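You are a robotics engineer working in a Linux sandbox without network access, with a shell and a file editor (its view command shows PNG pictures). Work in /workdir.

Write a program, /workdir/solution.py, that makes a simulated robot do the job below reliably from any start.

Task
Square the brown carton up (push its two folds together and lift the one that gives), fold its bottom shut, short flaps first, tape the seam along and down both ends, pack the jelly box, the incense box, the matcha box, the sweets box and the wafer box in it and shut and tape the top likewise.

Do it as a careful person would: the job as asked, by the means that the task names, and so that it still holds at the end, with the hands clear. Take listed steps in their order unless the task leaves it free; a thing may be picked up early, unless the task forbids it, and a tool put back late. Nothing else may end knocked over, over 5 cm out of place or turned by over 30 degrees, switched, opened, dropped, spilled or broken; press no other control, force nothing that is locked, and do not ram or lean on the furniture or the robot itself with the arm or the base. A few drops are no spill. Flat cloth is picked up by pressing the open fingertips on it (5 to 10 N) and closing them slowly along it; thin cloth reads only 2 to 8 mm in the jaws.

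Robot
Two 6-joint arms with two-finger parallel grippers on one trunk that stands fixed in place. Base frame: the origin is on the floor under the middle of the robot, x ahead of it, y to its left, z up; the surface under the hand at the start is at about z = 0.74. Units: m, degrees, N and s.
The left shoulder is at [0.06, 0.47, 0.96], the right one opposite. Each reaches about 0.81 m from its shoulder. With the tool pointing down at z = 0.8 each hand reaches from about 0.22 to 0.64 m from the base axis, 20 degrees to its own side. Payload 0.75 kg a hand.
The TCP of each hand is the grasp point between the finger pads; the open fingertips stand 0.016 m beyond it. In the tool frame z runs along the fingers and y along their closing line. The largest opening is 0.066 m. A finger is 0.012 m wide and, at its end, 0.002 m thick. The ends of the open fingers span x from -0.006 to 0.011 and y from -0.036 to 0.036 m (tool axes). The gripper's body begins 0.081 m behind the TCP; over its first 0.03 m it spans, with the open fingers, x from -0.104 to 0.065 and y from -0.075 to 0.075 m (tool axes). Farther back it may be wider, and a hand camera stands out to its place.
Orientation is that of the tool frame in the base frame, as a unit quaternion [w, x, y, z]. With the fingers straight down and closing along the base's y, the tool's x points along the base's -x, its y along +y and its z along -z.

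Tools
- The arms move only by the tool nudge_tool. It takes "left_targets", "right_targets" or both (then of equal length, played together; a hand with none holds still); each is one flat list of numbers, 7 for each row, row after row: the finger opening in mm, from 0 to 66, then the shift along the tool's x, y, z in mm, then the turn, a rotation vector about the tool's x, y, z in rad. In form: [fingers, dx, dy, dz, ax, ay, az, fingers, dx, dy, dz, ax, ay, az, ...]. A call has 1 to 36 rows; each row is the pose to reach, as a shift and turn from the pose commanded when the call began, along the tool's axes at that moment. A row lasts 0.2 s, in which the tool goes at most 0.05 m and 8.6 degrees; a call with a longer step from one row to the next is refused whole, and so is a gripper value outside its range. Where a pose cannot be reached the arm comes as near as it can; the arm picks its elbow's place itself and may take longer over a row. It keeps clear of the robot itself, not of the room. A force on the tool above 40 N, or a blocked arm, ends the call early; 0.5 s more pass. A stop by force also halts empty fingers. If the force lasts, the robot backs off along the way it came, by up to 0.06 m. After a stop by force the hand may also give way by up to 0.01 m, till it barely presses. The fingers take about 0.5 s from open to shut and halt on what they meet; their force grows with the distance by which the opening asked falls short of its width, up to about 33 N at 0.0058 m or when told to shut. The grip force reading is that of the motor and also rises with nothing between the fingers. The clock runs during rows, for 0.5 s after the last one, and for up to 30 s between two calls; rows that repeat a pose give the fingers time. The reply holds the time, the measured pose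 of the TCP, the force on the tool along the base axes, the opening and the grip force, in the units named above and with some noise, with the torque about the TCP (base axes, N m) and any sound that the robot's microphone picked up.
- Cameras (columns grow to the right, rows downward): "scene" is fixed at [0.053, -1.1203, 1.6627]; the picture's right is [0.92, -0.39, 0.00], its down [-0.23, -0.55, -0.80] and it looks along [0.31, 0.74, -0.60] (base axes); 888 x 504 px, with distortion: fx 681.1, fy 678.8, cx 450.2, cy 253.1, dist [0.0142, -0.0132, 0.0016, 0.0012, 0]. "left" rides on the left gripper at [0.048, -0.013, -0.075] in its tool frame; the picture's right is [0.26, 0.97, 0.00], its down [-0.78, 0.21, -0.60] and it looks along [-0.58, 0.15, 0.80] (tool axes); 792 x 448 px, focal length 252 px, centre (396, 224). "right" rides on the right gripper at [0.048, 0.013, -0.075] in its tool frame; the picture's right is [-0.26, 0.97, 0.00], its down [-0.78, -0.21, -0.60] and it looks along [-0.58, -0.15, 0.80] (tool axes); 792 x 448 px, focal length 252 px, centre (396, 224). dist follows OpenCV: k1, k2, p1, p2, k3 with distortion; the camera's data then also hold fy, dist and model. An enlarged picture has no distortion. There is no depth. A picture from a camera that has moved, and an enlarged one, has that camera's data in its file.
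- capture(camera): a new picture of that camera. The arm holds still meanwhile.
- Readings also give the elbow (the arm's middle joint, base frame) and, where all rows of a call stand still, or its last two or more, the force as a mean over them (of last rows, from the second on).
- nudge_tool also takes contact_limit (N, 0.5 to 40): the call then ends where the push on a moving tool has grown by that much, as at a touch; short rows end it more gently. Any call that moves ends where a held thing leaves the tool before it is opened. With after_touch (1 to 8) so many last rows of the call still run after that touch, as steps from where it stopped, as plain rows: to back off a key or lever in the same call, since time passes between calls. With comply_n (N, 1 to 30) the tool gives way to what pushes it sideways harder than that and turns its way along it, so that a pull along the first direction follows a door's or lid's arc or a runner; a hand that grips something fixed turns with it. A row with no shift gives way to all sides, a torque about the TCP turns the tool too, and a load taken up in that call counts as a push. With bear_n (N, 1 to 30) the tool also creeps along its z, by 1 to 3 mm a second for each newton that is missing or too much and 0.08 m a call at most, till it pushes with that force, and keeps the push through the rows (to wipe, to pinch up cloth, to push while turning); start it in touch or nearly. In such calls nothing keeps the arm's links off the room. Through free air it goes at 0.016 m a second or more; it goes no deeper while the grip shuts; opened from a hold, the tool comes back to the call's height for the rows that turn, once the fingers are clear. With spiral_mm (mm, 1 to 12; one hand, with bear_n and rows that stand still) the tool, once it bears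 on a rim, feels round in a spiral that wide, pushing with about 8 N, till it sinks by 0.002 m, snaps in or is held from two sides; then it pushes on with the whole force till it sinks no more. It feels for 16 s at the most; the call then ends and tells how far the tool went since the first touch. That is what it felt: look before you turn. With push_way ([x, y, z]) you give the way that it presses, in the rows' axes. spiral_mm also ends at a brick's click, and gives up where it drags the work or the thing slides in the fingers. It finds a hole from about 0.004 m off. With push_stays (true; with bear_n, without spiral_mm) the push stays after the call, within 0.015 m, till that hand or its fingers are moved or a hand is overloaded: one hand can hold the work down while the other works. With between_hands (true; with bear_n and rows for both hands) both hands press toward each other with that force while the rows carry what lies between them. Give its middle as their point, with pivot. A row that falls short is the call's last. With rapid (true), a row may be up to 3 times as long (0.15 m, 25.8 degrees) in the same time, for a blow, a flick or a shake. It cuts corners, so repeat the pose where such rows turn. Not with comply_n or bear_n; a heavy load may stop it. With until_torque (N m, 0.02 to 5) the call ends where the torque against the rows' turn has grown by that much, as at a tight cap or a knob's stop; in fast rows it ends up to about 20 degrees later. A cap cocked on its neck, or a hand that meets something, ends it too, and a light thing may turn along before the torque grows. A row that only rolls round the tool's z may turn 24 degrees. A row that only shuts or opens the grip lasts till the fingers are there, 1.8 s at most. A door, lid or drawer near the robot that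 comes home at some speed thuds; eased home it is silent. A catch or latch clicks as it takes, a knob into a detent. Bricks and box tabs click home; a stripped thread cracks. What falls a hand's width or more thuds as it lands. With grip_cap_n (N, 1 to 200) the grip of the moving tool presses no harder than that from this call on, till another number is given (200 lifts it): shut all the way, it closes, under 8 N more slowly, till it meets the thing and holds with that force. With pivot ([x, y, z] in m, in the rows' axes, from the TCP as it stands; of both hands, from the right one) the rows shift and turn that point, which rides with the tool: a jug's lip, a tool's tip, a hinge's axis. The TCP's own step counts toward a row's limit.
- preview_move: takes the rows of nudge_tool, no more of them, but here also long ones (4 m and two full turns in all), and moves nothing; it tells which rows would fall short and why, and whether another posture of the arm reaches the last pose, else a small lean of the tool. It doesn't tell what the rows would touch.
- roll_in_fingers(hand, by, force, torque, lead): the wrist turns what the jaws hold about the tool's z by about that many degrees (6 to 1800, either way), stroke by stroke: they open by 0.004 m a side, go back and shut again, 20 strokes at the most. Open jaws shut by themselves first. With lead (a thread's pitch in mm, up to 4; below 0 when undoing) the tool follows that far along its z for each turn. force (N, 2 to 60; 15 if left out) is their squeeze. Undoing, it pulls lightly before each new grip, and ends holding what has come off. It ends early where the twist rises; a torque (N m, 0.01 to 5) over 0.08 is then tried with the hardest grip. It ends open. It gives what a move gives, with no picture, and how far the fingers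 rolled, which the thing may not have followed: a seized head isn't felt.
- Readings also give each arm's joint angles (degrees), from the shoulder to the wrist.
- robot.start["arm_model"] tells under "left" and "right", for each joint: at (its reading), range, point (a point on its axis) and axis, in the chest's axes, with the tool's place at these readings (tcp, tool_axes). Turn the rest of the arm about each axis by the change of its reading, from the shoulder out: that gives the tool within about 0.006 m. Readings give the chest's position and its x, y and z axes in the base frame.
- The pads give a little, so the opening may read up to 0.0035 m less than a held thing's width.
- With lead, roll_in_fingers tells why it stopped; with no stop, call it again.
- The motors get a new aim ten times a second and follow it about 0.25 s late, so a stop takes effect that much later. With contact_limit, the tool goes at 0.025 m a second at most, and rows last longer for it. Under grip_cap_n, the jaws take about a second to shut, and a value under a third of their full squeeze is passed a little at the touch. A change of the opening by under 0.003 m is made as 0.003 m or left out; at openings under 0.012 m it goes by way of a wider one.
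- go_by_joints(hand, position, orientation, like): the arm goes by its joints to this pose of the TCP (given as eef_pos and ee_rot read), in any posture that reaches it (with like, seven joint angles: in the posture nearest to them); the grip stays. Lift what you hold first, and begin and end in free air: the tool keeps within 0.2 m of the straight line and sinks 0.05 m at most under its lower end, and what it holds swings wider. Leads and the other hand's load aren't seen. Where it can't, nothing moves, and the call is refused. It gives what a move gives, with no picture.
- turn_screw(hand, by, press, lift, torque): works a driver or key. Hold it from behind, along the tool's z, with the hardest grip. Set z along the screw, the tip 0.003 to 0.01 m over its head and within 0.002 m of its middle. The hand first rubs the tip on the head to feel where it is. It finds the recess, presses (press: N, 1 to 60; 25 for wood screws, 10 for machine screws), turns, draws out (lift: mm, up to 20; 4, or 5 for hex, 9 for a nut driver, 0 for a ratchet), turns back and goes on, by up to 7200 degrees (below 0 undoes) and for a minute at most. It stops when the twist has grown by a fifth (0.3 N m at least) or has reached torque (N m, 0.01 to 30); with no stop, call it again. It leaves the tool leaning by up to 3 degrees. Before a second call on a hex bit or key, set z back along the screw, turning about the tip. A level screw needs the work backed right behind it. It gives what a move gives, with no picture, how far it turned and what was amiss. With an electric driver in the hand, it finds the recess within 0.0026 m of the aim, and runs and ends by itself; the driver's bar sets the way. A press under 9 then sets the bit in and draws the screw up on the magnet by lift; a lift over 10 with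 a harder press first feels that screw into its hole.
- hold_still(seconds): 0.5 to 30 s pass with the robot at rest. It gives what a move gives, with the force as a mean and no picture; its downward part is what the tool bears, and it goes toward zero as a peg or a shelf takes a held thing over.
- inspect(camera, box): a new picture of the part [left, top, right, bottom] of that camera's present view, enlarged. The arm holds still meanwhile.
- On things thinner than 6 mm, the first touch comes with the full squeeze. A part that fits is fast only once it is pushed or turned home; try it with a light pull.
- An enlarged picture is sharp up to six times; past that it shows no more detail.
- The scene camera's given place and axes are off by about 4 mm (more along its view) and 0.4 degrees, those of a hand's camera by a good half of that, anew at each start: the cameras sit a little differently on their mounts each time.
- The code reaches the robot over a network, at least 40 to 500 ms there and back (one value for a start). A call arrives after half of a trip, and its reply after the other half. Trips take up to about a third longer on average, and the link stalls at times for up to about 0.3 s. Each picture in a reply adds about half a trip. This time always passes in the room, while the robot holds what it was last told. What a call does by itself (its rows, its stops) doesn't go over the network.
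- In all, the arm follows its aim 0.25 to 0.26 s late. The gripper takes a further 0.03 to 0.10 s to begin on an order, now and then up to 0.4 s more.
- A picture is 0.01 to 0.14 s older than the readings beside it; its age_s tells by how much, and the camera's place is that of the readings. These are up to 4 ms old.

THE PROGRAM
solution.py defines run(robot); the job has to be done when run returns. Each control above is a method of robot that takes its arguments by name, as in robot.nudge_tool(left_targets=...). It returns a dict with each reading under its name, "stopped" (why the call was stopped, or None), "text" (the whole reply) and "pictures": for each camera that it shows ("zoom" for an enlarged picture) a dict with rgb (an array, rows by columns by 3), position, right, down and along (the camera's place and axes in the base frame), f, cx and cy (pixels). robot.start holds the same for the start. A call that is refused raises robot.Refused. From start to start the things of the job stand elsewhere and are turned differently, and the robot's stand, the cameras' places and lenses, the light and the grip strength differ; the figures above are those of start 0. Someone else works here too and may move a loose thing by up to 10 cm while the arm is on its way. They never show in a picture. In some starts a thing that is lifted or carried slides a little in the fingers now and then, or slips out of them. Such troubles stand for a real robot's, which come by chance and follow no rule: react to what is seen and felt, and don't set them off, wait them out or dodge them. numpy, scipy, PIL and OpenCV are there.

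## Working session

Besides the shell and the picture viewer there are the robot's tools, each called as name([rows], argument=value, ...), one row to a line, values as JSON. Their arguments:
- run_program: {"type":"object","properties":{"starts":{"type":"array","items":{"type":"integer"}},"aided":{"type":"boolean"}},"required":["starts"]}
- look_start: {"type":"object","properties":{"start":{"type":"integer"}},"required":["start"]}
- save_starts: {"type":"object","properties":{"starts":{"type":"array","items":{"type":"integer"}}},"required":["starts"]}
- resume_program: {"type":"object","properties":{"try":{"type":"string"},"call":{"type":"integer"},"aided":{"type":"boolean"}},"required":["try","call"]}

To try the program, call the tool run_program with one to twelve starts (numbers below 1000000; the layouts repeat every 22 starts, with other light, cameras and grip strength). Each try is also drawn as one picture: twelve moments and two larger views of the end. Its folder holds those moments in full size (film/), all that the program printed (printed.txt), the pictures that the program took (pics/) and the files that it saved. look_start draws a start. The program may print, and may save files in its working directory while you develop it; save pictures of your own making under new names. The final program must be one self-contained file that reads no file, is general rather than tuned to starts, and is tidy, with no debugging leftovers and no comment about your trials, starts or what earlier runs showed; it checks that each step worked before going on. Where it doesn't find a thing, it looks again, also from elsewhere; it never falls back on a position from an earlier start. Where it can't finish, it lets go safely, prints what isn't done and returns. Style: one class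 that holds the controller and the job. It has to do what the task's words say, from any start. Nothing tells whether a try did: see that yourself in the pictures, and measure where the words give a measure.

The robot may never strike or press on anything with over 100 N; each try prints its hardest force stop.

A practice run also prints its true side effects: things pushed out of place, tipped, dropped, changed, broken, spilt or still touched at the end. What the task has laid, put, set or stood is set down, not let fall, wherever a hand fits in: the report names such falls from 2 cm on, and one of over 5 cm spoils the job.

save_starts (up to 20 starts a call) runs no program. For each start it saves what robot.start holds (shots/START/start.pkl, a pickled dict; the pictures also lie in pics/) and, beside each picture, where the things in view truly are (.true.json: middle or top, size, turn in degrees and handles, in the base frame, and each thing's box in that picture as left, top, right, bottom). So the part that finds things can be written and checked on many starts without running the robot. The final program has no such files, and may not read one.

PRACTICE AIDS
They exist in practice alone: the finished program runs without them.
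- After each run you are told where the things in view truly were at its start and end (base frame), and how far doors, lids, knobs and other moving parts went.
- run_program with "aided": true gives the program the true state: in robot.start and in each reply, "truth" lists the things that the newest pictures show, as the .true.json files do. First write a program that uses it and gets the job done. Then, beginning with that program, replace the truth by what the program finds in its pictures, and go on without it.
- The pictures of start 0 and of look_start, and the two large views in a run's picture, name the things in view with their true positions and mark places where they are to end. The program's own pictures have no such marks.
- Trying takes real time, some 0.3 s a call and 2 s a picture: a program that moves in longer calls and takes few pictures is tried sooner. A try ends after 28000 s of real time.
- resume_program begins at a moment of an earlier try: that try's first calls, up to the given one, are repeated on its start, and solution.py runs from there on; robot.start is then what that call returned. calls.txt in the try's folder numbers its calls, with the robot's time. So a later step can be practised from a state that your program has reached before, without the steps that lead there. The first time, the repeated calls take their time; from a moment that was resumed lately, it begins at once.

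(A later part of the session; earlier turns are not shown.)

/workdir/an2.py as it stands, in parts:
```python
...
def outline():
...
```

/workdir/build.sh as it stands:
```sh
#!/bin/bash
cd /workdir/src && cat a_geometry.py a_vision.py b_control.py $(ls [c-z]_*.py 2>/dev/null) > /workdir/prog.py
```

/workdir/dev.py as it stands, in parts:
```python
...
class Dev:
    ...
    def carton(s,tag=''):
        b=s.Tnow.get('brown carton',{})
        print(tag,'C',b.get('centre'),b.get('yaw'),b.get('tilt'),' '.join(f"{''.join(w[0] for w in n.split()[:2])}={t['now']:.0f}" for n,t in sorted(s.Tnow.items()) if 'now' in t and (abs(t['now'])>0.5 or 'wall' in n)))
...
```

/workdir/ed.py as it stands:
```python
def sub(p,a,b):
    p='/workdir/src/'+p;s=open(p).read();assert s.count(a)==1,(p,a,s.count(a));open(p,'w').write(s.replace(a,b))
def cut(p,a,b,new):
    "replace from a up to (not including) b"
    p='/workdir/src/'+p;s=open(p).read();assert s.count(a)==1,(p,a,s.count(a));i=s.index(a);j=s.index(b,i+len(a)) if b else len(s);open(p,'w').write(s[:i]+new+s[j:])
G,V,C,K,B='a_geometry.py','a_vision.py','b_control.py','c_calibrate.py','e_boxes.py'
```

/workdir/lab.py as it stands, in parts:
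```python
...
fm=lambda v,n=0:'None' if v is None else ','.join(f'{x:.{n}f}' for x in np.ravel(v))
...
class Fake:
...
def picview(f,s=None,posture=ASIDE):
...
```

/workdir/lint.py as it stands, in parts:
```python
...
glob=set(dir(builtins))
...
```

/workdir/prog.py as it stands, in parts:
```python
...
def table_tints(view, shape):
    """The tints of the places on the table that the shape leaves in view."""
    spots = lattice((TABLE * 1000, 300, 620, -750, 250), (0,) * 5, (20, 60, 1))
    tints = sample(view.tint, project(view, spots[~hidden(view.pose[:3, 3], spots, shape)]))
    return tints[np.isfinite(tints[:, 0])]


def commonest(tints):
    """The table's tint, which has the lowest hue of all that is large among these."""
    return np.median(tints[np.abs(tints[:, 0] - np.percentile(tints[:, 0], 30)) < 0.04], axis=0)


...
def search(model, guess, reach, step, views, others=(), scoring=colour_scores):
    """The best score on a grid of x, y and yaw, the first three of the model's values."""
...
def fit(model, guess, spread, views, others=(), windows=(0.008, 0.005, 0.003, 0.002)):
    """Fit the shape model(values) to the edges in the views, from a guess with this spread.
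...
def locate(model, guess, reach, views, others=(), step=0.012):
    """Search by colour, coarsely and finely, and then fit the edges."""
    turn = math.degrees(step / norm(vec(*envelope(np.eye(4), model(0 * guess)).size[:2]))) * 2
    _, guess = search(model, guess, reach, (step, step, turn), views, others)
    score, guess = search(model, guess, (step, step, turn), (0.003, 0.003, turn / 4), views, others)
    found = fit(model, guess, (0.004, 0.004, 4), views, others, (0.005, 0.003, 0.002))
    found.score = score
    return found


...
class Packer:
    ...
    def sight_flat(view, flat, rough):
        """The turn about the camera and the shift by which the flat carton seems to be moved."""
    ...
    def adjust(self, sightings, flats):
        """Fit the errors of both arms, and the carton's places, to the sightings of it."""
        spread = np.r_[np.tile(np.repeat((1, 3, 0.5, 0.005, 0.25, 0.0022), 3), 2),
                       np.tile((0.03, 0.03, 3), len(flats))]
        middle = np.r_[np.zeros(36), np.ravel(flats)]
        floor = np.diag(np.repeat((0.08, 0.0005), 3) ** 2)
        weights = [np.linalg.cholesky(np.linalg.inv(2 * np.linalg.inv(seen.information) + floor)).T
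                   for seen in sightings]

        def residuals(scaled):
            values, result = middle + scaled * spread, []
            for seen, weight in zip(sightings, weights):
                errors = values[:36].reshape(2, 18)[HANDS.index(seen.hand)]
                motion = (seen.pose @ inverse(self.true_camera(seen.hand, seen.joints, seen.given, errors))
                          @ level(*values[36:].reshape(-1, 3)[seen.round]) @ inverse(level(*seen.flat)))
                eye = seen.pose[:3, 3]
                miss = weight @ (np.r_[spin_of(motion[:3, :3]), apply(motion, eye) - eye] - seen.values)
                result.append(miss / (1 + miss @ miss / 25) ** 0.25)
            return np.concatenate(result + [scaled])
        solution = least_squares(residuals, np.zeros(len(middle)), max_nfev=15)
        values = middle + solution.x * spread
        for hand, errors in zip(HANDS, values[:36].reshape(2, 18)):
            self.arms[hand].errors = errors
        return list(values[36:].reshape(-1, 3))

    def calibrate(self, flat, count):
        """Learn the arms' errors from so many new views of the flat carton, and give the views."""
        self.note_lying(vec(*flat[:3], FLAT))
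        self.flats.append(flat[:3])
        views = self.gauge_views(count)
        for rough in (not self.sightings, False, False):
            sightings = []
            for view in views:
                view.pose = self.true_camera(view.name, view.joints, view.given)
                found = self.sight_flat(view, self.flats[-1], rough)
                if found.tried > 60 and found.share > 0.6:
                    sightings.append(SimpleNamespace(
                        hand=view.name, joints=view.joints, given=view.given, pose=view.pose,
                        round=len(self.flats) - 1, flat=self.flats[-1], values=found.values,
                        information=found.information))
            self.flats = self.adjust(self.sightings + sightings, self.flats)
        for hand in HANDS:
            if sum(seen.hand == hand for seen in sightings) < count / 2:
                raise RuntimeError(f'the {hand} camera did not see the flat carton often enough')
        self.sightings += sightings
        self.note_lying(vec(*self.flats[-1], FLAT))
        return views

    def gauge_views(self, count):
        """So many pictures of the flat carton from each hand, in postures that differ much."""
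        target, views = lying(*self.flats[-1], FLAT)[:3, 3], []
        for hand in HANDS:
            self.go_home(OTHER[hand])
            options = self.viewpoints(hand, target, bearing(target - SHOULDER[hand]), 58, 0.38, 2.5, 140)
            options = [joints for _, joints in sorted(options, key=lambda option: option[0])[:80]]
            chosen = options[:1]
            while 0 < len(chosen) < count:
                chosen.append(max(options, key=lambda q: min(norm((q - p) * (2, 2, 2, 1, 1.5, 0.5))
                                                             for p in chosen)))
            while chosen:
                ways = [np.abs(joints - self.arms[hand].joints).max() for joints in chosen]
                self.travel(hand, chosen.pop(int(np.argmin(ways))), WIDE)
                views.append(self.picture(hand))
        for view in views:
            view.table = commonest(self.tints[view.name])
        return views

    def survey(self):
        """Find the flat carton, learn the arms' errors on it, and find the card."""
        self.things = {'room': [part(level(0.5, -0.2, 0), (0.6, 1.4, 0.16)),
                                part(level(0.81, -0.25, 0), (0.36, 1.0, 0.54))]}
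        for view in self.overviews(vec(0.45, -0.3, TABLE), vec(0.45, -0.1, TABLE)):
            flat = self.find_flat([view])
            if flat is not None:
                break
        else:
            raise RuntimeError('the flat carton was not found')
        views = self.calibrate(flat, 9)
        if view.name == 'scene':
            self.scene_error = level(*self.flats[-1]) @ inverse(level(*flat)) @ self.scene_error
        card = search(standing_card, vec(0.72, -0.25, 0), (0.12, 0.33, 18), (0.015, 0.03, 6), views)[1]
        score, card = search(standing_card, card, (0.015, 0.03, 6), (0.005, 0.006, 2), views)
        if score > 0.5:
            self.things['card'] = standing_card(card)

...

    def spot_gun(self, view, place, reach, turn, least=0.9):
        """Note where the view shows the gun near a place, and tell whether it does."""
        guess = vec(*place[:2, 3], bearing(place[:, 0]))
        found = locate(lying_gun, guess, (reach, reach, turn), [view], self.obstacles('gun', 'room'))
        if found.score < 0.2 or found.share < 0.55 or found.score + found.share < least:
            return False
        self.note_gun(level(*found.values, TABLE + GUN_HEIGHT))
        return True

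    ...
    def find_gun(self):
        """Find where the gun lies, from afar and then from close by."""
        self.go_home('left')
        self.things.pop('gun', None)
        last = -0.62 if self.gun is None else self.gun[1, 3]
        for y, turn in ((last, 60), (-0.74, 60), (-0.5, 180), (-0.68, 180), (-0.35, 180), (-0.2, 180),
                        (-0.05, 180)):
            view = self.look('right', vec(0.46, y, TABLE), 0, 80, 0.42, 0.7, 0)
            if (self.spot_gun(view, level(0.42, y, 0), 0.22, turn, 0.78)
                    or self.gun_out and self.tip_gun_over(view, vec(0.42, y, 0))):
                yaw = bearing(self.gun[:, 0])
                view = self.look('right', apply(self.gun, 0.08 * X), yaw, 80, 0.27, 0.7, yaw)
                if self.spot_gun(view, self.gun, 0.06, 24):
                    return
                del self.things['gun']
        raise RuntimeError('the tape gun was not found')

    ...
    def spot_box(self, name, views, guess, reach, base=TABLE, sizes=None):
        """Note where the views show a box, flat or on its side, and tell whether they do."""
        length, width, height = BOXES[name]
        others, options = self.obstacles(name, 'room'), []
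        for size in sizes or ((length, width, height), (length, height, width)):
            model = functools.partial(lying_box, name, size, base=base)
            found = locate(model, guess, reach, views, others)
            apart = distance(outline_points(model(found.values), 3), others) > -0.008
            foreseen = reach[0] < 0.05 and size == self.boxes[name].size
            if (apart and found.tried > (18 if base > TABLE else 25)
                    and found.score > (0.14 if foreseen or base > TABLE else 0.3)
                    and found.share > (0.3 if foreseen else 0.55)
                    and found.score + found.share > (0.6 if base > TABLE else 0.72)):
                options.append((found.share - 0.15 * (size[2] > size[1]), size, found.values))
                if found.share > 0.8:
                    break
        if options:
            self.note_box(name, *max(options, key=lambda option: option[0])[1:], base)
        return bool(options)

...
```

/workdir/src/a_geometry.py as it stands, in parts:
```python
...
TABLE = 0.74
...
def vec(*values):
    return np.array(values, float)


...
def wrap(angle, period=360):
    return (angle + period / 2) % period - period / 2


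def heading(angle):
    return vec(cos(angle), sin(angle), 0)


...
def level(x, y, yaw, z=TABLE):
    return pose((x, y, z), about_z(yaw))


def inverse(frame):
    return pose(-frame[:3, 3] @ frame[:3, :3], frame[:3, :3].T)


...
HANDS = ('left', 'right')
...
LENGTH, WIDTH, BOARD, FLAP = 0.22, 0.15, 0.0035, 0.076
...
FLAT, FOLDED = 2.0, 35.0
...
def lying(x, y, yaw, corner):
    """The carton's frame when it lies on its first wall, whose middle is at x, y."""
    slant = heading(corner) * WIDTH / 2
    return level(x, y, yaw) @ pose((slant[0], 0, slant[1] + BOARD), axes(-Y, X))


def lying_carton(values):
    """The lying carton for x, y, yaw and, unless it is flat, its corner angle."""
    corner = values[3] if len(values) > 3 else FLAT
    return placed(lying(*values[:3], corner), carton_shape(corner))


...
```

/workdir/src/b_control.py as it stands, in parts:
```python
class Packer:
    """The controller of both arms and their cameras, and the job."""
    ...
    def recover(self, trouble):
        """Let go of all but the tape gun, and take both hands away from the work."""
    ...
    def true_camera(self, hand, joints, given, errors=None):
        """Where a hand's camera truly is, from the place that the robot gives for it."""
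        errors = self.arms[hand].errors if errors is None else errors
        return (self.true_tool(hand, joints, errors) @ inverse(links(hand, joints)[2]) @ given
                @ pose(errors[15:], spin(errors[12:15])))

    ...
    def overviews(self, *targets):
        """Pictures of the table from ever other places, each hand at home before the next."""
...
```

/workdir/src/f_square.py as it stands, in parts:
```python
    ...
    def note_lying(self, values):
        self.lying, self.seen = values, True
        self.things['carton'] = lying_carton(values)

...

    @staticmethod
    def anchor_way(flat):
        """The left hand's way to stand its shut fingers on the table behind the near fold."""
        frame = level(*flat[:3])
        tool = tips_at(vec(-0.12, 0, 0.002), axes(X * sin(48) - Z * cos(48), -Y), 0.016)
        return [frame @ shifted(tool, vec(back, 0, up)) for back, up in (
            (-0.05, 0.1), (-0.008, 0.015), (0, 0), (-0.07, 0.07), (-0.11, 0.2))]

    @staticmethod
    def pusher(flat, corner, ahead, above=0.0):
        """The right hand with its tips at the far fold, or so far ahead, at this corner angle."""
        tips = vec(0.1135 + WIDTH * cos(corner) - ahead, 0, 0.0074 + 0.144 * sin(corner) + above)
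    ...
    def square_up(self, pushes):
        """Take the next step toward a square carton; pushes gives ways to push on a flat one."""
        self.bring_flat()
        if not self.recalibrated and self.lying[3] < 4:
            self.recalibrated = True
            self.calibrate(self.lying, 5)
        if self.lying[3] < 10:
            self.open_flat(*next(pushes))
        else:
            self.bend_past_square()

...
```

View /workdir/v/a.png

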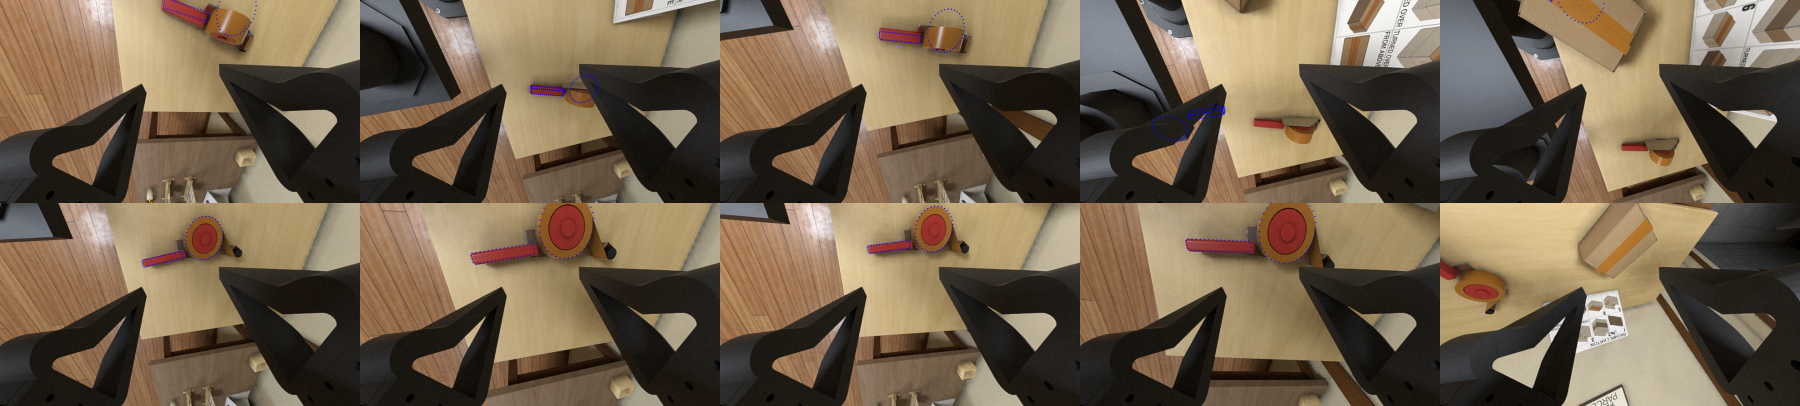

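```bash
cd /workdir && cat > /tmp/a.py <<'EOF'
from ed import *
# gun thresholds
sub(K,"def spot_gun(self, view, place, reach, turn, least=0.9):","def spot_gun(self, view, place, reach, turn):")
sub(K,"if found.score < 0.2 or found.share < 0.55 or found.score + found.share < least:","if found.score < 0.25 or found.share < 0.33 or found.score + found.share < 0.78:")
sub(K,"self.spot_gun(view, level(0.42, y, 0), 0.22, turn, 0.78)","self.spot_gun(view, level(0.42, y, 0), 0.22, turn)")
# wide search
sub(V,'''    """Search by colour, coarsely and finely, and then fit the edges."""
''','''    """Search by colour, coarsely and finely, and then fit the edges.

    What the others hide at the guess tells nothing about places far from it.
    """
''')
sub(V,"_, guess = search(model, guess, reach, (step, step, turn), views, others)","_, guess = search(model, guess, reach, (step, step, turn), views, others if reach[0] < 0.05 else ())")
sub(B,"found.tried > (18 if base > TABLE else 25)","found.tried > (18 if foreseen or base > TABLE else 25)")
# survey
sub('a_geometry.py','''def lying_carton(values):''','''def end_for_end(flat):
    """The other x, y and yaw at which the flat carton has the same outline."""
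    return vec(*flat[:2] + WIDTH * heading(flat[2])[:2], wrap(flat[2] + 180))


def lying_carton(values):''')
cut(K,"    @staticmethod\n    def find_flat","    @staticmethod\n    def sight_flat",'''    @staticmethod
    def find_flat(views):
        """Where on the table the views show the flat carton."""
        _, rough = search(lying_carton, vec(0.45, -0.2, 0), (0.2, 0.4, 90), (0.016, 0.016, 7), views)
        score, guess = max((search(lying_carton, guess, (0.024, 0.024, 8), (0.004, 0.004, 1.5), views)
                            for guess in (rough, end_for_end(rough))), key=lambda option: option[0])
        if score < 0.2:
            raise RuntimeError('the flat carton does not show in this picture')
        return fit(lying_carton, guess, (0.01, 0.01, 3), views, windows=(0.008, 0.005)).values

''')
sub(K,'''        """Fit the errors of both arms, and the carton's places, to the sightings of it."""''','''        """The errors of both arms, and the carton's places, that fit the sightings of it."""''')
sub(K,'''        for hand, errors in zip(HANDS, values[:36].reshape(2, 18)):
            self.arms[hand].errors = errors
        return list(values[36:].reshape(-1, 3))
''','''        return dict(zip(HANDS, values[:36].reshape(2, 18))), list(values[36:].reshape(-1, 3))
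''')
cut(K,"    def calibrate(self","    def gauge_views",'''    def calibrate(self, flat, count):
        """Learn the arms' errors from so many new views of the flat carton, and give the views."""
        def edges_matched(guess):
            fits = [self.sight_flat(view, guess, True) for view in views]
            return sum(found.share * found.tried for found in fits)

        self.note_lying(vec(*flat, FLAT))
        views = self.gauge_views(count)
        flats = self.flats + [flat if self.flats else max(flat, end_for_end(flat), key=edges_matched)]
        for rough in (not self.flats, False, False):
            sightings = []
            for view in views:
                found = self.sight_flat(view, flats[-1], rough)
                if found.tried > 60 and found.share > 0.6:
                    sightings.append(SimpleNamespace(
                        hand=view.name, joints=view.joints, given=view.given, pose=view.pose,
                        round=len(flats) - 1, flat=flats[-1], values=found.values,
                        information=found.information))
            errors, flats = self.adjust(self.sightings + sightings, flats)
            for view in views:
                view.pose = self.true_camera(view.name, view.joints, view.given, errors[view.name])
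        if any(sum(seen.hand == hand for seen in sightings) < count / 2 for hand in HANDS):
            raise RuntimeError('the hand cameras did not see the flat carton often enough')
        for hand in HANDS:
            self.arms[hand].errors = errors[hand]
        self.flats, self.sightings = flats, self.sightings + sightings
        self.note_lying(vec(*flats[-1], FLAT))
        return views

''')
sub(K,"target, views = lying(*self.flats[-1], FLAT)[:3, 3], []","target, views = lying(*self.lying)[:3, 3], []")
cut(K,"        for view in self.overviews(vec(0.45, -0.3","        card = search(",'''        for view in self.overviews(vec(0.45, -0.3, TABLE), vec(0.45, -0.1, TABLE)):
            try:
                views = self.calibrate(self.find_flat([view]), 9)
                break
            except RuntimeError as trouble:
                self.recover(trouble)
        else:
            raise RuntimeError('the flat carton was not found')
        if view.name == 'scene':
            seen = fit(lying_carton, self.flats[-1], (0.01, 0.01, 1), [view],
                       windows=(0.016, 0.008, 0.005)).values
            self.scene_error = level(*self.flats[-1]) @ inverse(level(*seen))
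''')
sub('f_square.py','self.calibrate(self.lying, 5)','self.calibrate(self.lying[:3], 5)')
EOF
python - < /tmp/a.py && ./build.sh && python lint.py && cat > /tmp/a.py <<'EOF'
from lab import *
s=Packer(Fake(0));run='runs/112_start100/pics/'
v=picview(run+'007_scene.png');v.table=commonest(table_tints(v,[]));flat=Packer.find_flat([v]);print(flat,end_for_end(flat))
F=[f for f in sorted(glob.glob(run+'0*.png')) if 7<int(f.split('/')[-1][:3])<75];V=[picview(f,s) for f in F]
for h in HANDS:
    t=commonest(np.concatenate([table_tints(w,lying_carton(flat)) for w in V if w.name==h][:6]))
    for w in V:
        if w.name==h: w.table=t
t0=time.process_time()
for g in (flat,end_for_end(flat)):
    R=[Packer.sight_flat(w,g,True) for w in V];print(fm(g,3),round(sum(r.share*r.tried for r in R)),fm([r.share for r in R],2))
print(time.process_time()-t0)
print(fit(lying_carton,vec(.458,-.192,-92),(0.01,0.01,1),[v],windows=(.016,.008,.005)).values)
EOF
python - < /tmp/a.py
```

```text
lines 2700 over100 61 over110 []
[ 0.4634 -0.3511 85.331 ] [  0.4756  -0.2016 -94.669 ]
0.463,-0.351,85.331 1500 0.52,0.54,0.48,0.44,0.40,0.34,0.63,0.51,0.61,0.48,0.57,0.49,0.51,0.60,0.52,0.59,0.52,0.60
0.476,-0.202,-94.669 2401 0.90,0.81,0.90,0.89,0.89,0.88,0.82,0.89,0.63,0.84,0.94,0.85,0.82,0.89,0.86,0.87,0.86,0.90
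9.646249715
[  0.4618  -0.2031 -92.6302]
```

```bash
cd /workdir && rm -f runs/0*/st_*.pkl runs/10[0-9]_*/st_*.pkl runs/110_*/st_*.pkl; du -sh runs; cp lab_solution.py solution.py; cat solution.py
```

```text
8.4G	runs
import sys;sys.path.insert(0,'/workdir')
from lab import *
def run(robot):
    main(robot)
```

run_program(starts=[100,109,200,201,202,203,204,205,206,207], aided=true)

```text
start 100: the program ran to its end; ended at 779 s after 239 calls; force stops 0; side effects: none; picture: runs/113_start100/film.png
truly, at the start (base frame, m): brown carton middle [0.458, -0.192, 0.742], turned -92.0 degrees; jelly box middle [0.417, 0.186, 0.756], turned -50.0 degrees; brown carton inside top [0.413, -0.191, 0.818], turned -92.0 degrees; incense box middle [0.368, 0.019, 0.754], turned -76.0 degrees; matcha box middle [0.46, 0.045, 0.759], turned -43.0 degrees; sweets box middle [0.553, -0.03, 0.756], turned -88.0 degrees; wafer box middle [0.563, 0.191, 0.758], turned 15.0 degrees; brown carton front bottom flap middle [0.369, -0.189, 0.742], turned to 0.0 degrees (shut 90.0, open 0.0); brown carton left bottom flap middle [0.374, -0.154, 0.748], turned to 0.0 degrees (shut 90.0, open 0.0); brown carton back bottom flap middle [0.363, -0.339, 0.751], turned to 0.0 degrees (shut 90.0, open 0.0); brown carton left wall middle [0.459, -0.157, 0.748], turned to 2.0 degrees (shut 90.0, open 0.0); brown carton back wall middle [0.452, -0.342, 0.751], turned to 178.0 degrees (shut 90.0, open 0.0); brown carton right bottom flap middle [0.366, -0.374, 0.744], turned to -0.0 degrees (shut 90.0, open 0.0); brown carton right wall middle [0.451, -0.377, 0.744], turned to 2.0 degrees (shut 90.0, open 0.0); brown carton left top flap middle [0.544, -0.16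, 0.748], turned to 0.0 degrees (shut 90.0, open 0.0); brown carton front top flap middle [0.547, -0.196, 0.742], turned to 0.0 degrees (shut 90.0, open 0.0)
truly, at the end (base frame, m): brown carton middle [0.429, -0.044, 0.866], turned 89.0 degrees; jelly box middle [0.362, 0.213, 0.756], turned 90.0 degrees; brown carton inside top [0.352, -0.042, 0.911], turned 89.0 degrees; incense box middle [0.5, 0.212, 0.754], turned 90.0 degrees; matcha box middle [0.43, 0.213, 0.759], turned 90.0 degrees; sweets box middle [0.295, 0.21, 0.756], turned 91.0 degrees; wafer box middle [0.568, 0.212, 0.758], turned 90.0 degrees; brown carton left bottom flap middle [0.349, -0.151, 0.951], turned to -0.0 degrees (shut 90.0, open 0.0); brown carton back bottom flap middle [0.275, -0.034, 0.955], turned to -0.3 degrees (shut 90.0, open 0.0); brown carton right bottom flap middle [0.355, 0.073, 0.951], turned to -0.0 degrees (shut 90.0, open 0.0); brown carton left wall middle [0.349, -0.151, 0.866], turned to 87.6 degrees (shut 90.0, open 0.0); brown carton back wall middle [0.275, -0.034, 0.866], turned to 92.4 degrees (shut 90.0, open 0.0); brown carton right wall middle [0.355, 0.073, 0.866], turned to 87.6 degrees (shut 90.0, open 0.0); brown carton front bottom flap middle [0.429, -0.044, 0.955], turned to 0.2 degrees (shut 90.0, open 0.0); brown carton left top flap middle [0.349, -0.151, 0.782], turned to 0.0 degrees (shut 90.0, open 0.0); brown carton right top flap middle [0.355, 0.073, 0.782], turned to 0.0 degrees (shut 90.0, open 0.0)
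truly, parts that move: brown carton front bottom flap turns from 90 (shut) to 0 (open) degrees: 0 at the start, 0 to 0.2 on the way, 0.2 at the end; brown carton left bottom flap turns from 90 (shut) to 0 (open) degrees: 0 at the start, 0 to 0 on the way, -0 at the end; brown carton back bottom flap turns from 90 (shut) to 0 (open) degrees: 0 at the start, -0.3 to 1.6 on the way, -0.3 at the end; brown carton left wall turns from 90 (shut) to 0 (open) degrees: 2 at the start, 2 to 135 on the way, 87.6 at the end; brown carton back wall turns from 90 (shut) to 0 (open) degrees: 178 at the start, 45 to 178 on the way, 92.4 at the end; brown carton right bottom flap turns from 90 (shut) to 0 (open) degrees: -0 at the start, -0 to -0 on the way, -0 at the end; brown carton right wall turns from 90 (shut) to 0 (open) degrees: 2 at the start, 2 to 135 on the way, 87.6 at the end; brown carton left top flap turns from 90 (shut) to 0 (open) degrees: 0 at the start, 0 to 0 on the way, 0 at the end
TypeError: can't multiply sequence by non-int of type 'numpy.bool' | troubles 0 cpu 95

start 109: the program ran to its end; ended at 834 s after 268 calls; force stops 0; side effects: none; picture: runs/113_start109/film.png
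truly, at the start (base frame, m): brown carton middle [0.441, -0.224, 0.742], turned -60.0 degrees; jelly box middle [0.389, 0.048, 0.756], turned 77.0 degrees; brown carton inside top [0.402, -0.246, 0.818], turned -60.0 degrees; incense box middle [0.494, 0.033, 0.754], turned -37.0 degrees; matcha box middle [0.399, 0.214, 0.759], turned 65.0 degrees; sweets box middle [0.599, 0.142, 0.756], turned -47.0 degrees; wafer box middle [0.591, -0.085, 0.758], turned 105.0 degrees; brown carton back bottom flap middle [0.438, -0.399, 0.751], turned to 0.0 degrees (shut 90.0, open 0.0); brown carton back wall middle [0.515, -0.355, 0.751], turned to 178.0 degrees (shut 90.0, open 0.0); brown carton right bottom flap middle [0.459, -0.427, 0.744], turned to -0.0 degrees (shut 90.0, open 0.0); brown carton right wall middle [0.533, -0.385, 0.744], turned to 2.0 degrees (shut 90.0, open 0.0); brown carton front bottom flap middle [0.364, -0.268, 0.742], turned to 0.0 degrees (shut 90.0, open 0.0); brown carton left bottom flap middle [0.35, -0.236, 0.748], turned to 0.0 degrees (shut 90.0, open 0.0); brown carton left wall middle [0.423, -0.194, 0.748], turned to 2.0 degrees (shut 90.0, open 0.0); brown carton back top flap middle [0.592, -0.31, 0.751], turned to 0.0 degrees (shut 90.0, open 0.0); brown carton right top flap middle [0.606, -0.343, 0.744], turned to -0.0 degrees (shut 90.0, open 0.0)
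truly, at the end (base frame, m): brown carton middle [0.432, -0.036, 0.866], turned 91.0 degrees; jelly box middle [0.362, 0.215, 0.756], turned 91.0 degrees; brown carton inside top [0.356, -0.038, 0.911], turned 91.0 degrees; incense box middle [0.497, 0.215, 0.754], turned 90.0 degrees; sweets box middle [0.294, 0.211, 0.756], turned 90.0 degrees; wafer box middle [0.566, 0.218, 0.758], turned -89.0 degrees; brown carton left bottom flap middle [0.358, -0.146, 0.951], turned to 0.0 degrees (shut 90.0, open 0.0); brown carton back bottom flap middle [0.278, -0.033, 0.955], turned to -0.7 degrees (shut 90.0, open 0.0); brown carton right bottom flap middle [0.353, 0.077, 0.951], turned to -0.0 degrees (shut 90.0, open 0.0); brown carton left wall middle [0.358, -0.146, 0.866], turned to 87.3 degrees (shut 90.0, open 0.0); brown carton back wall middle [0.279, -0.033, 0.866], turned to 92.7 degrees (shut 90.0, open 0.0); brown carton right wall middle [0.353, 0.077, 0.866], turned to 87.3 degrees (shut 90.0, open 0.0); brown carton front bottom flap middle [0.432, -0.036, 0.955], turned to 0.1 degrees (shut 90.0, open 0.0); brown carton left top flap middle [0.358, -0.146, 0.782], turned to 0.0 degrees (shut 90.0, open 0.0); brown carton back top flap middle [0.279, -0.033, 0.778], turned to -0.1 degrees (shut 90.0, open 0.0); brown carton right top flap middle [0.353, 0.077, 0.782], turned to -0.0 degrees (shut 90.0, open 0.0)
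truly, parts that move: brown carton back bottom flap turns from 90 (shut) to 0 (open) degrees: 0 at the start, -0.7 to 1.5 on the way, -0.7 at the end; brown carton back wall turns from 90 (shut) to 0 (open) degrees: 178 at the start, 45 to 178 on the way, 92.7 at the end; brown carton right bottom flap turns from 90 (shut) to 0 (open) degrees: -0 at the start, -0 to -0 on the way, -0 at the end; brown carton right wall turns from 90 (shut) to 0 (open) degrees: 2 at the start, 2 to 135 on the way, 87.3 at the end; brown carton front bottom flap turns from 90 (shut) to 0 (open) degrees: 0 at the start, 0 to 0.1 on the way, 0.1 at the end; brown carton left bottom flap turns from 90 (shut) to 0 (open) degrees: 0 at the start, 0 to 0 on the way, 0 at the end; brown carton left wall turns from 90 (shut) to 0 (open) degrees: 2 at the start, 2 to 135 on the way, 87.3 at the end; brown carton back top flap turns from 90 (shut) to 0 (open) degrees: 0 at the start, -0.1 to 0 on the way, -0.1 at the end
TypeError: can't multiply sequence by non-int of type 'numpy.bool' | troubles 1 cpu 104

start 200: the program ran to its end; ended at 784 s after 258 calls; force stops 0; side effects: none; picture: runs/113_start200/film.png
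truly, at the start (base frame, m): brown carton middle [0.406, -0.37, 0.742], turned -95.0 degrees; jelly box middle [0.28, -0.028, 0.756], turned -134.0 degrees; brown carton inside top [0.361, -0.367, 0.818], turned -95.0 degrees; incense box middle [0.587, -0.158, 0.754], turned -89.0 degrees; matcha box middle [0.398, -0.061, 0.759], turned 103.0 degrees; sweets box middle [0.378, 0.094, 0.756], turned 37.0 degrees; wafer box middle [0.319, -0.172, 0.758], turned -79.0 degrees; brown carton left bottom flap middle [0.324, -0.329, 0.748], turned to 0.0 degrees (shut 90.0, open 0.0); brown carton front bottom flap middle [0.317, -0.363, 0.742], turned to 0.0 degrees (shut 90.0, open 0.0); brown carton back bottom flap middle [0.305, -0.513, 0.751], turned to 0.0 degrees (shut 90.0, open 0.0); brown carton left wall middle [0.408, -0.335, 0.748], turned to 2.0 degrees (shut 90.0, open 0.0); brown carton right bottom flap middle [0.306, -0.548, 0.744], turned to -0.0 degrees (shut 90.0, open 0.0); brown carton back wall middle [0.394, -0.52, 0.751], turned to 178.0 degrees (shut 90.0, open 0.0); brown carton right wall middle [0.391, -0.555, 0.744], turned to 2.0 degrees (shut 90.0, open 0.0); brown carton left top flap middle [0.493, -0.342, 0.748], turned to 0.0 degrees (shut 90.0, open 0.0); brown carton front top flap middle [0.494, -0.377, 0.742], turned to 0.0 degrees (shut 90.0, open 0.0)
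truly, at the end (base frame, m): brown carton middle [0.43, -0.037, 0.866], turned 92.0 degrees; jelly box middle [0.365, 0.215, 0.756], turned -89.0 degrees; brown carton inside top [0.354, -0.039, 0.911], turned 92.0 degrees; sweets box middle [0.297, 0.214, 0.756], turned 90.0 degrees; wafer box middle [0.57, 0.215, 0.758], turned -90.0 degrees; brown carton back bottom flap middle [0.276, -0.033, 0.955], turned to -0.8 degrees (shut 90.0, open 0.0); brown carton left bottom flap middle [0.357, -0.147, 0.951], turned to 0.0 degrees (shut 90.0, open 0.0); brown carton right bottom flap middle [0.35, 0.077, 0.951], turned to 0.0 degrees (shut 90.0, open 0.0); brown carton back wall middle [0.277, -0.033, 0.866], turned to 93.1 degrees (shut 90.0, open 0.0); brown carton left wall middle [0.357, -0.147, 0.866], turned to 86.9 degrees (shut 90.0, open 0.0); brown carton right wall middle [0.35, 0.077, 0.866], turned to 86.9 degrees (shut 90.0, open 0.0); brown carton front bottom flap middle [0.43, -0.037, 0.955], turned to 0.1 degrees (shut 90.0, open 0.0); brown carton left top flap middle [0.357, -0.147, 0.782], turned to 0.0 degrees (shut 90.0, open 0.0); brown carton back top flap middle [0.276, -0.033, 0.778], turned to -0.5 degrees (shut 90.0, open 0.0); brown carton right top flap middle [0.35, 0.077, 0.782], turned to -0.0 degrees (shut 90.0, open 0.0)
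truly, parts that move: brown carton left bottom flap turns from 90 (shut) to 0 (open) degrees: 0 at the start, 0 to 0 on the way, 0 at the end; brown carton front bottom flap turns from 90 (shut) to 0 (open) degrees: 0 at the start, 0 to 0.1 on the way, 0.1 at the end; brown carton back bottom flap turns from 90 (shut) to 0 (open) degrees: 0 at the start, -0.8 to 1.6 on the way, -0.8 at the end; brown carton left wall turns from 90 (shut) to 0 (open) degrees: 2 at the start, 2 to 135 on the way, 86.9 at the end; brown carton right bottom flap turns from 90 (shut) to 0 (open) degrees: -0 at the start, -0 to -0 on the way, 0 at the end; brown carton back wall turns from 90 (shut) to 0 (open) degrees: 178 at the start, 45 to 178 on the way, 93.1 at the end; brown carton right wall turns from 90 (shut) to 0 (open) degrees: 2 at the start, 2 to 135 on the way, 86.9 at the end; brown carton left top flap turns from 90 (shut) to 0 (open) degrees: 0 at the start, 0 to 0 on the way, 0 at the end
TypeError: can't multiply sequence by non-int of type 'numpy.bool' | troubles 0 cpu 99

start 201: the program ran to its end; ended at 887 s after 294 calls; force stops 0; side effects: none; picture: runs/113_start201/film.png
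truly, at the start (base frame, m): brown carton middle [0.408, -0.318, 0.742], turned -57.0 degrees; jelly box middle [0.265, -0.049, 0.756], turned 106.0 degrees; brown carton inside top [0.37, -0.342, 0.818], turned -57.0 degrees; incense box middle [0.406, -0.107, 0.754], turned 37.0 degrees; matcha box middle [0.377, 0.001, 0.759], turned -155.0 degrees; sweets box middle [0.626, -0.255, 0.756], turned 159.0 degrees; wafer box middle [0.543, -0.026, 0.758], turned -55.0 degrees; brown carton front bottom flap middle [0.333, -0.366, 0.742], turned to 0.0 degrees (shut 90.0, open 0.0); brown carton back bottom flap middle [0.413, -0.492, 0.751], turned to 0.0 degrees (shut 90.0, open 0.0); brown carton left bottom flap middle [0.317, -0.334, 0.748], turned to 0.0 degrees (shut 90.0, open 0.0); brown carton back wall middle [0.488, -0.444, 0.751], turned to 178.0 degrees (shut 90.0, open 0.0); brown carton left wall middle [0.389, -0.288, 0.748], turned to 2.0 degrees (shut 90.0, open 0.0); brown carton left top flap middle [0.46, -0.242, 0.748], turned to 0.0 degrees (shut 90.0, open 0.0); brown carton right bottom flap middle [0.436, -0.519, 0.744], turned to -0.0 degrees (shut 90.0, open 0.0); brown carton front top flap middle [0.483, -0.27, 0.742], turned to 0.0 degrees (shut 90.0, open 0.0); brown carton back top flap middle [0.563, -0.396, 0.751], turned to 0.0 degrees (shut 90.0, open 0.0)
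truly, at the end (base frame, m): brown carton middle [0.431, -0.038, 0.866], turned 91.0 degrees; jelly box middle [0.363, 0.214, 0.756], turned -89.0 degrees; brown carton inside top [0.354, -0.04, 0.911], turned 91.0 degrees; sweets box middle [0.293, 0.213, 0.756], turned -89.0 degrees; brown carton back bottom flap middle [0.276, -0.035, 0.955], turned to -0.9 degrees (shut 90.0, open 0.0); brown carton left bottom flap middle [0.356, -0.148, 0.951], turned to 0.0 degrees (shut 90.0, open 0.0); brown carton right bottom flap middle [0.352, 0.075, 0.951], turned to -0.0 degrees (shut 90.0, open 0.0); brown carton back wall middle [0.277, -0.035, 0.866], turned to 92.8 degrees (shut 90.0, open 0.0); brown carton left wall middle [0.356, -0.148, 0.866], turned to 87.2 degrees (shut 90.0, open 0.0); brown carton right wall middle [0.351, 0.075, 0.866], turned to 87.2 degrees (shut 90.0, open 0.0); brown carton front bottom flap middle [0.431, -0.038, 0.955], turned to 0.2 degrees (shut 90.0, open 0.0); brown carton back top flap middle [0.277, -0.035, 0.778], turned to -0.1 degrees (shut 90.0, open 0.0); brown carton left top flap middle [0.356, -0.148, 0.782], turned to 0.0 degrees (shut 90.0, open 0.0); brown carton right top flap middle [0.352, 0.075, 0.782], turned to 0.0 degrees (shut 90.0, open 0.0)
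truly, parts that move: brown carton front bottom flap turns from 90 (shut) to 0 (open) degrees: 0 at the start, 0 to 0.2 on the way, 0.2 at the end; brown carton back bottom flap turns from 90 (shut) to 0 (open) degrees: 0 at the start, -0.9 to 1.6 on the way, -0.9 at the end; brown carton left bottom flap turns from 90 (shut) to 0 (open) degrees: 0 at the start, 0 to 0 on the way, 0 at the end; brown carton back wall turns from 90 (shut) to 0 (open) degrees: 178 at the start, 45 to 178 on the way, 92.8 at the end; brown carton left wall turns from 90 (shut) to 0 (open) degrees: 2 at the start, 2 to 135 on the way, 87.2 at the end; brown carton left top flap turns from 90 (shut) to 0 (open) degrees: 0 at the start, 0 to 0 on the way, 0 at the end; brown carton right bottom flap turns from 90 (shut) to 0 (open) degrees: -0 at the start, -0 to -0 on the way, -0 at the end; brown carton front top flap turns from 90 (shut) to 0 (open) degrees: 0 at the start, 0 to 0.3 on the way, 0.3 at the end
TypeError: can't multiply sequence by non-int of type 'numpy.bool' | troubles 1 cpu 128

start 202: the program ran to its end; ended at 784 s after 277 calls; force stops 0; side effects: none; picture: runs/113_start202/film.png
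truly, at the start (base frame, m): brown carton middle [0.395, -0.304, 0.742], turned -76.0 degrees; jelly box middle [0.384, -0.029, 0.756], turned -133.0 degrees; brown carton inside top [0.352, -0.315, 0.818], turned -76.0 degrees; incense box middle [0.355, 0.124, 0.754], turned 8.0 degrees; matcha box middle [0.636, -0.069, 0.759], turned -66.0 degrees; sweets box middle [0.496, -0.034, 0.756], turned -56.0 degrees; wafer box middle [0.605, 0.13, 0.758], turned 1.0 degrees; brown carton front bottom flap middle [0.309, -0.326, 0.742], turned to 0.0 degrees (shut 90.0, open 0.0); brown carton left bottom flap middle [0.304, -0.291, 0.748], turned to 0.0 degrees (shut 90.0, open 0.0); brown carton left wall middle [0.387, -0.27, 0.748], turned to 2.0 degrees (shut 90.0, open 0.0); brown carton back bottom flap middle [0.346, -0.471, 0.751], turned to 0.0 degrees (shut 90.0, open 0.0); brown carton back wall middle [0.432, -0.449, 0.751], turned to 178.0 degrees (shut 90.0, open 0.0); brown carton left top flap middle [0.469, -0.249, 0.748], turned to 0.0 degrees (shut 90.0, open 0.0); brown carton front top flap middle [0.481, -0.282, 0.742], turned to 0.0 degrees (shut 90.0, open 0.0); brown carton back top flap middle [0.519, -0.427, 0.751], turned to 0.0 degrees (shut 90.0, open 0.0); red tape gun middle [0.512, -0.605, 0.769], turned 10.0 degrees
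truly, at the end (base frame, m): brown carton middle [0.431, -0.042, 0.866], turned 92.0 degrees; jelly box middle [0.367, 0.213, 0.756], turned -90.0 degrees; brown carton inside top [0.354, -0.044, 0.911], turned 92.0 degrees; incense box middle [0.503, 0.21, 0.754], turned 90.0 degrees; matcha box middle [0.434, 0.208, 0.759], turned 91.0 degrees; sweets box middle [0.297, 0.205, 0.756], turned 90.0 degrees; wafer box middle [0.571, 0.214, 0.758], turned -90.0 degrees; brown carton left bottom flap middle [0.357, -0.152, 0.951], turned to 0.0 degrees (shut 90.0, open 0.0); brown carton back bottom flap middle [0.277, -0.037, 0.955], turned to -0.6 degrees (shut 90.0, open 0.0); brown carton right bottom flap middle [0.351, 0.072, 0.951], turned to -0.0 degrees (shut 90.0, open 0.0); brown carton left wall middle [0.357, -0.152, 0.866], turned to 86.5 degrees (shut 90.0, open 0.0); brown carton back wall middle [0.277, -0.037, 0.866], turned to 93.5 degrees (shut 90.0, open 0.0); brown carton front bottom flap middle [0.431, -0.042, 0.955], turned to 0.0 degrees (shut 90.0, open 0.0); brown carton right wall middle [0.351, 0.072, 0.866], turned to 86.5 degrees (shut 90.0, open 0.0); brown carton left top flap middle [0.357, -0.152, 0.782], turned to 0.0 degrees (shut 90.0, open 0.0); brown carton back top flap middle [0.277, -0.037, 0.778], turned to -0.5 degrees (shut 90.0, open 0.0)
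truly, parts that move: brown carton front bottom flap turns from 90 (shut) to 0 (open) degrees: 0 at the start, 0 to 0.1 on the way, 0 at the end; brown carton left bottom flap turns from 90 (shut) to 0 (open) degrees: 0 at the start, 0 to 0 on the way, 0 at the end; brown carton left wall turns from 90 (shut) to 0 (open) degrees: 2 at the start, 2 to 135 on the way, 86.5 at the end; brown carton back bottom flap turns from 90 (shut) to 0 (open) degrees: 0 at the start, -0.6 to 1.6 on the way, -0.6 at the end; brown carton back wall turns from 90 (shut) to 0 (open) degrees: 178 at the start, 45 to 178 on the way, 93.5 at the end; brown carton left top flap turns from 90 (shut) to 0 (open) degrees: 0 at the start, 0 to 0 on the way, 0 at the end; brown carton front top flap turns from 90 (shut) to 0 (open) degrees: 0 at the start, 0 to 0.4 on the way, 0.4 at the end; brown carton back top flap turns from 90 (shut) to 0 (open) degrees: 0 at the start, -0.9 to 0 on the way, -0.5 at the end
TypeError: can't multiply sequence by non-int of type 'numpy.bool' | troubles 0 cpu 100

start 203: the program ran to its end; ended at 695 s after 238 calls; force stops 0; side effects: none; picture: runs/113_start203/film.png
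truly, at the start (base frame, m): brown carton middle [0.5, -0.148, 0.742], turned -90.0 degrees; jelly box middle [0.42, 0.223, 0.756], turned -93.0 degrees; brown carton inside top [0.455, -0.148, 0.818], turned -90.0 degrees; incense box middle [0.666, 0.163, 0.754], turned -92.0 degrees; matcha box middle [0.336, 0.085, 0.759], turned 6.0 degrees; sweets box middle [0.551, 0.238, 0.756], turned -140.0 degrees; wafer box middle [0.525, 0.044, 0.758], turned -94.0 degrees; brown carton left bottom flap middle [0.415, -0.113, 0.748], turned to 0.0 degrees (shut 90.0, open 0.0); brown carton front bottom flap middle [0.411, -0.148, 0.742], turned to 0.0 degrees (shut 90.0, open 0.0); brown carton back bottom flap middle [0.41, -0.298, 0.751], turned to 0.0 degrees (shut 90.0, open 0.0); brown carton left wall middle [0.5, -0.113, 0.748], turned to 2.0 degrees (shut 90.0, open 0.0); brown carton right bottom flap middle [0.414, -0.333, 0.744], turned to -0.0 degrees (shut 90.0, open 0.0); brown carton back wall middle [0.499, -0.298, 0.751], turned to 178.0 degrees (shut 90.0, open 0.0); brown carton right wall middle [0.499, -0.333, 0.744], turned to 2.0 degrees (shut 90.0, open 0.0); brown carton left top flap middle [0.585, -0.113, 0.748], turned to 0.0 degrees (shut 90.0, open 0.0); brown carton front top flap middle [0.588, -0.149, 0.742], turned to 0.0 degrees (shut 90.0, open 0.0)
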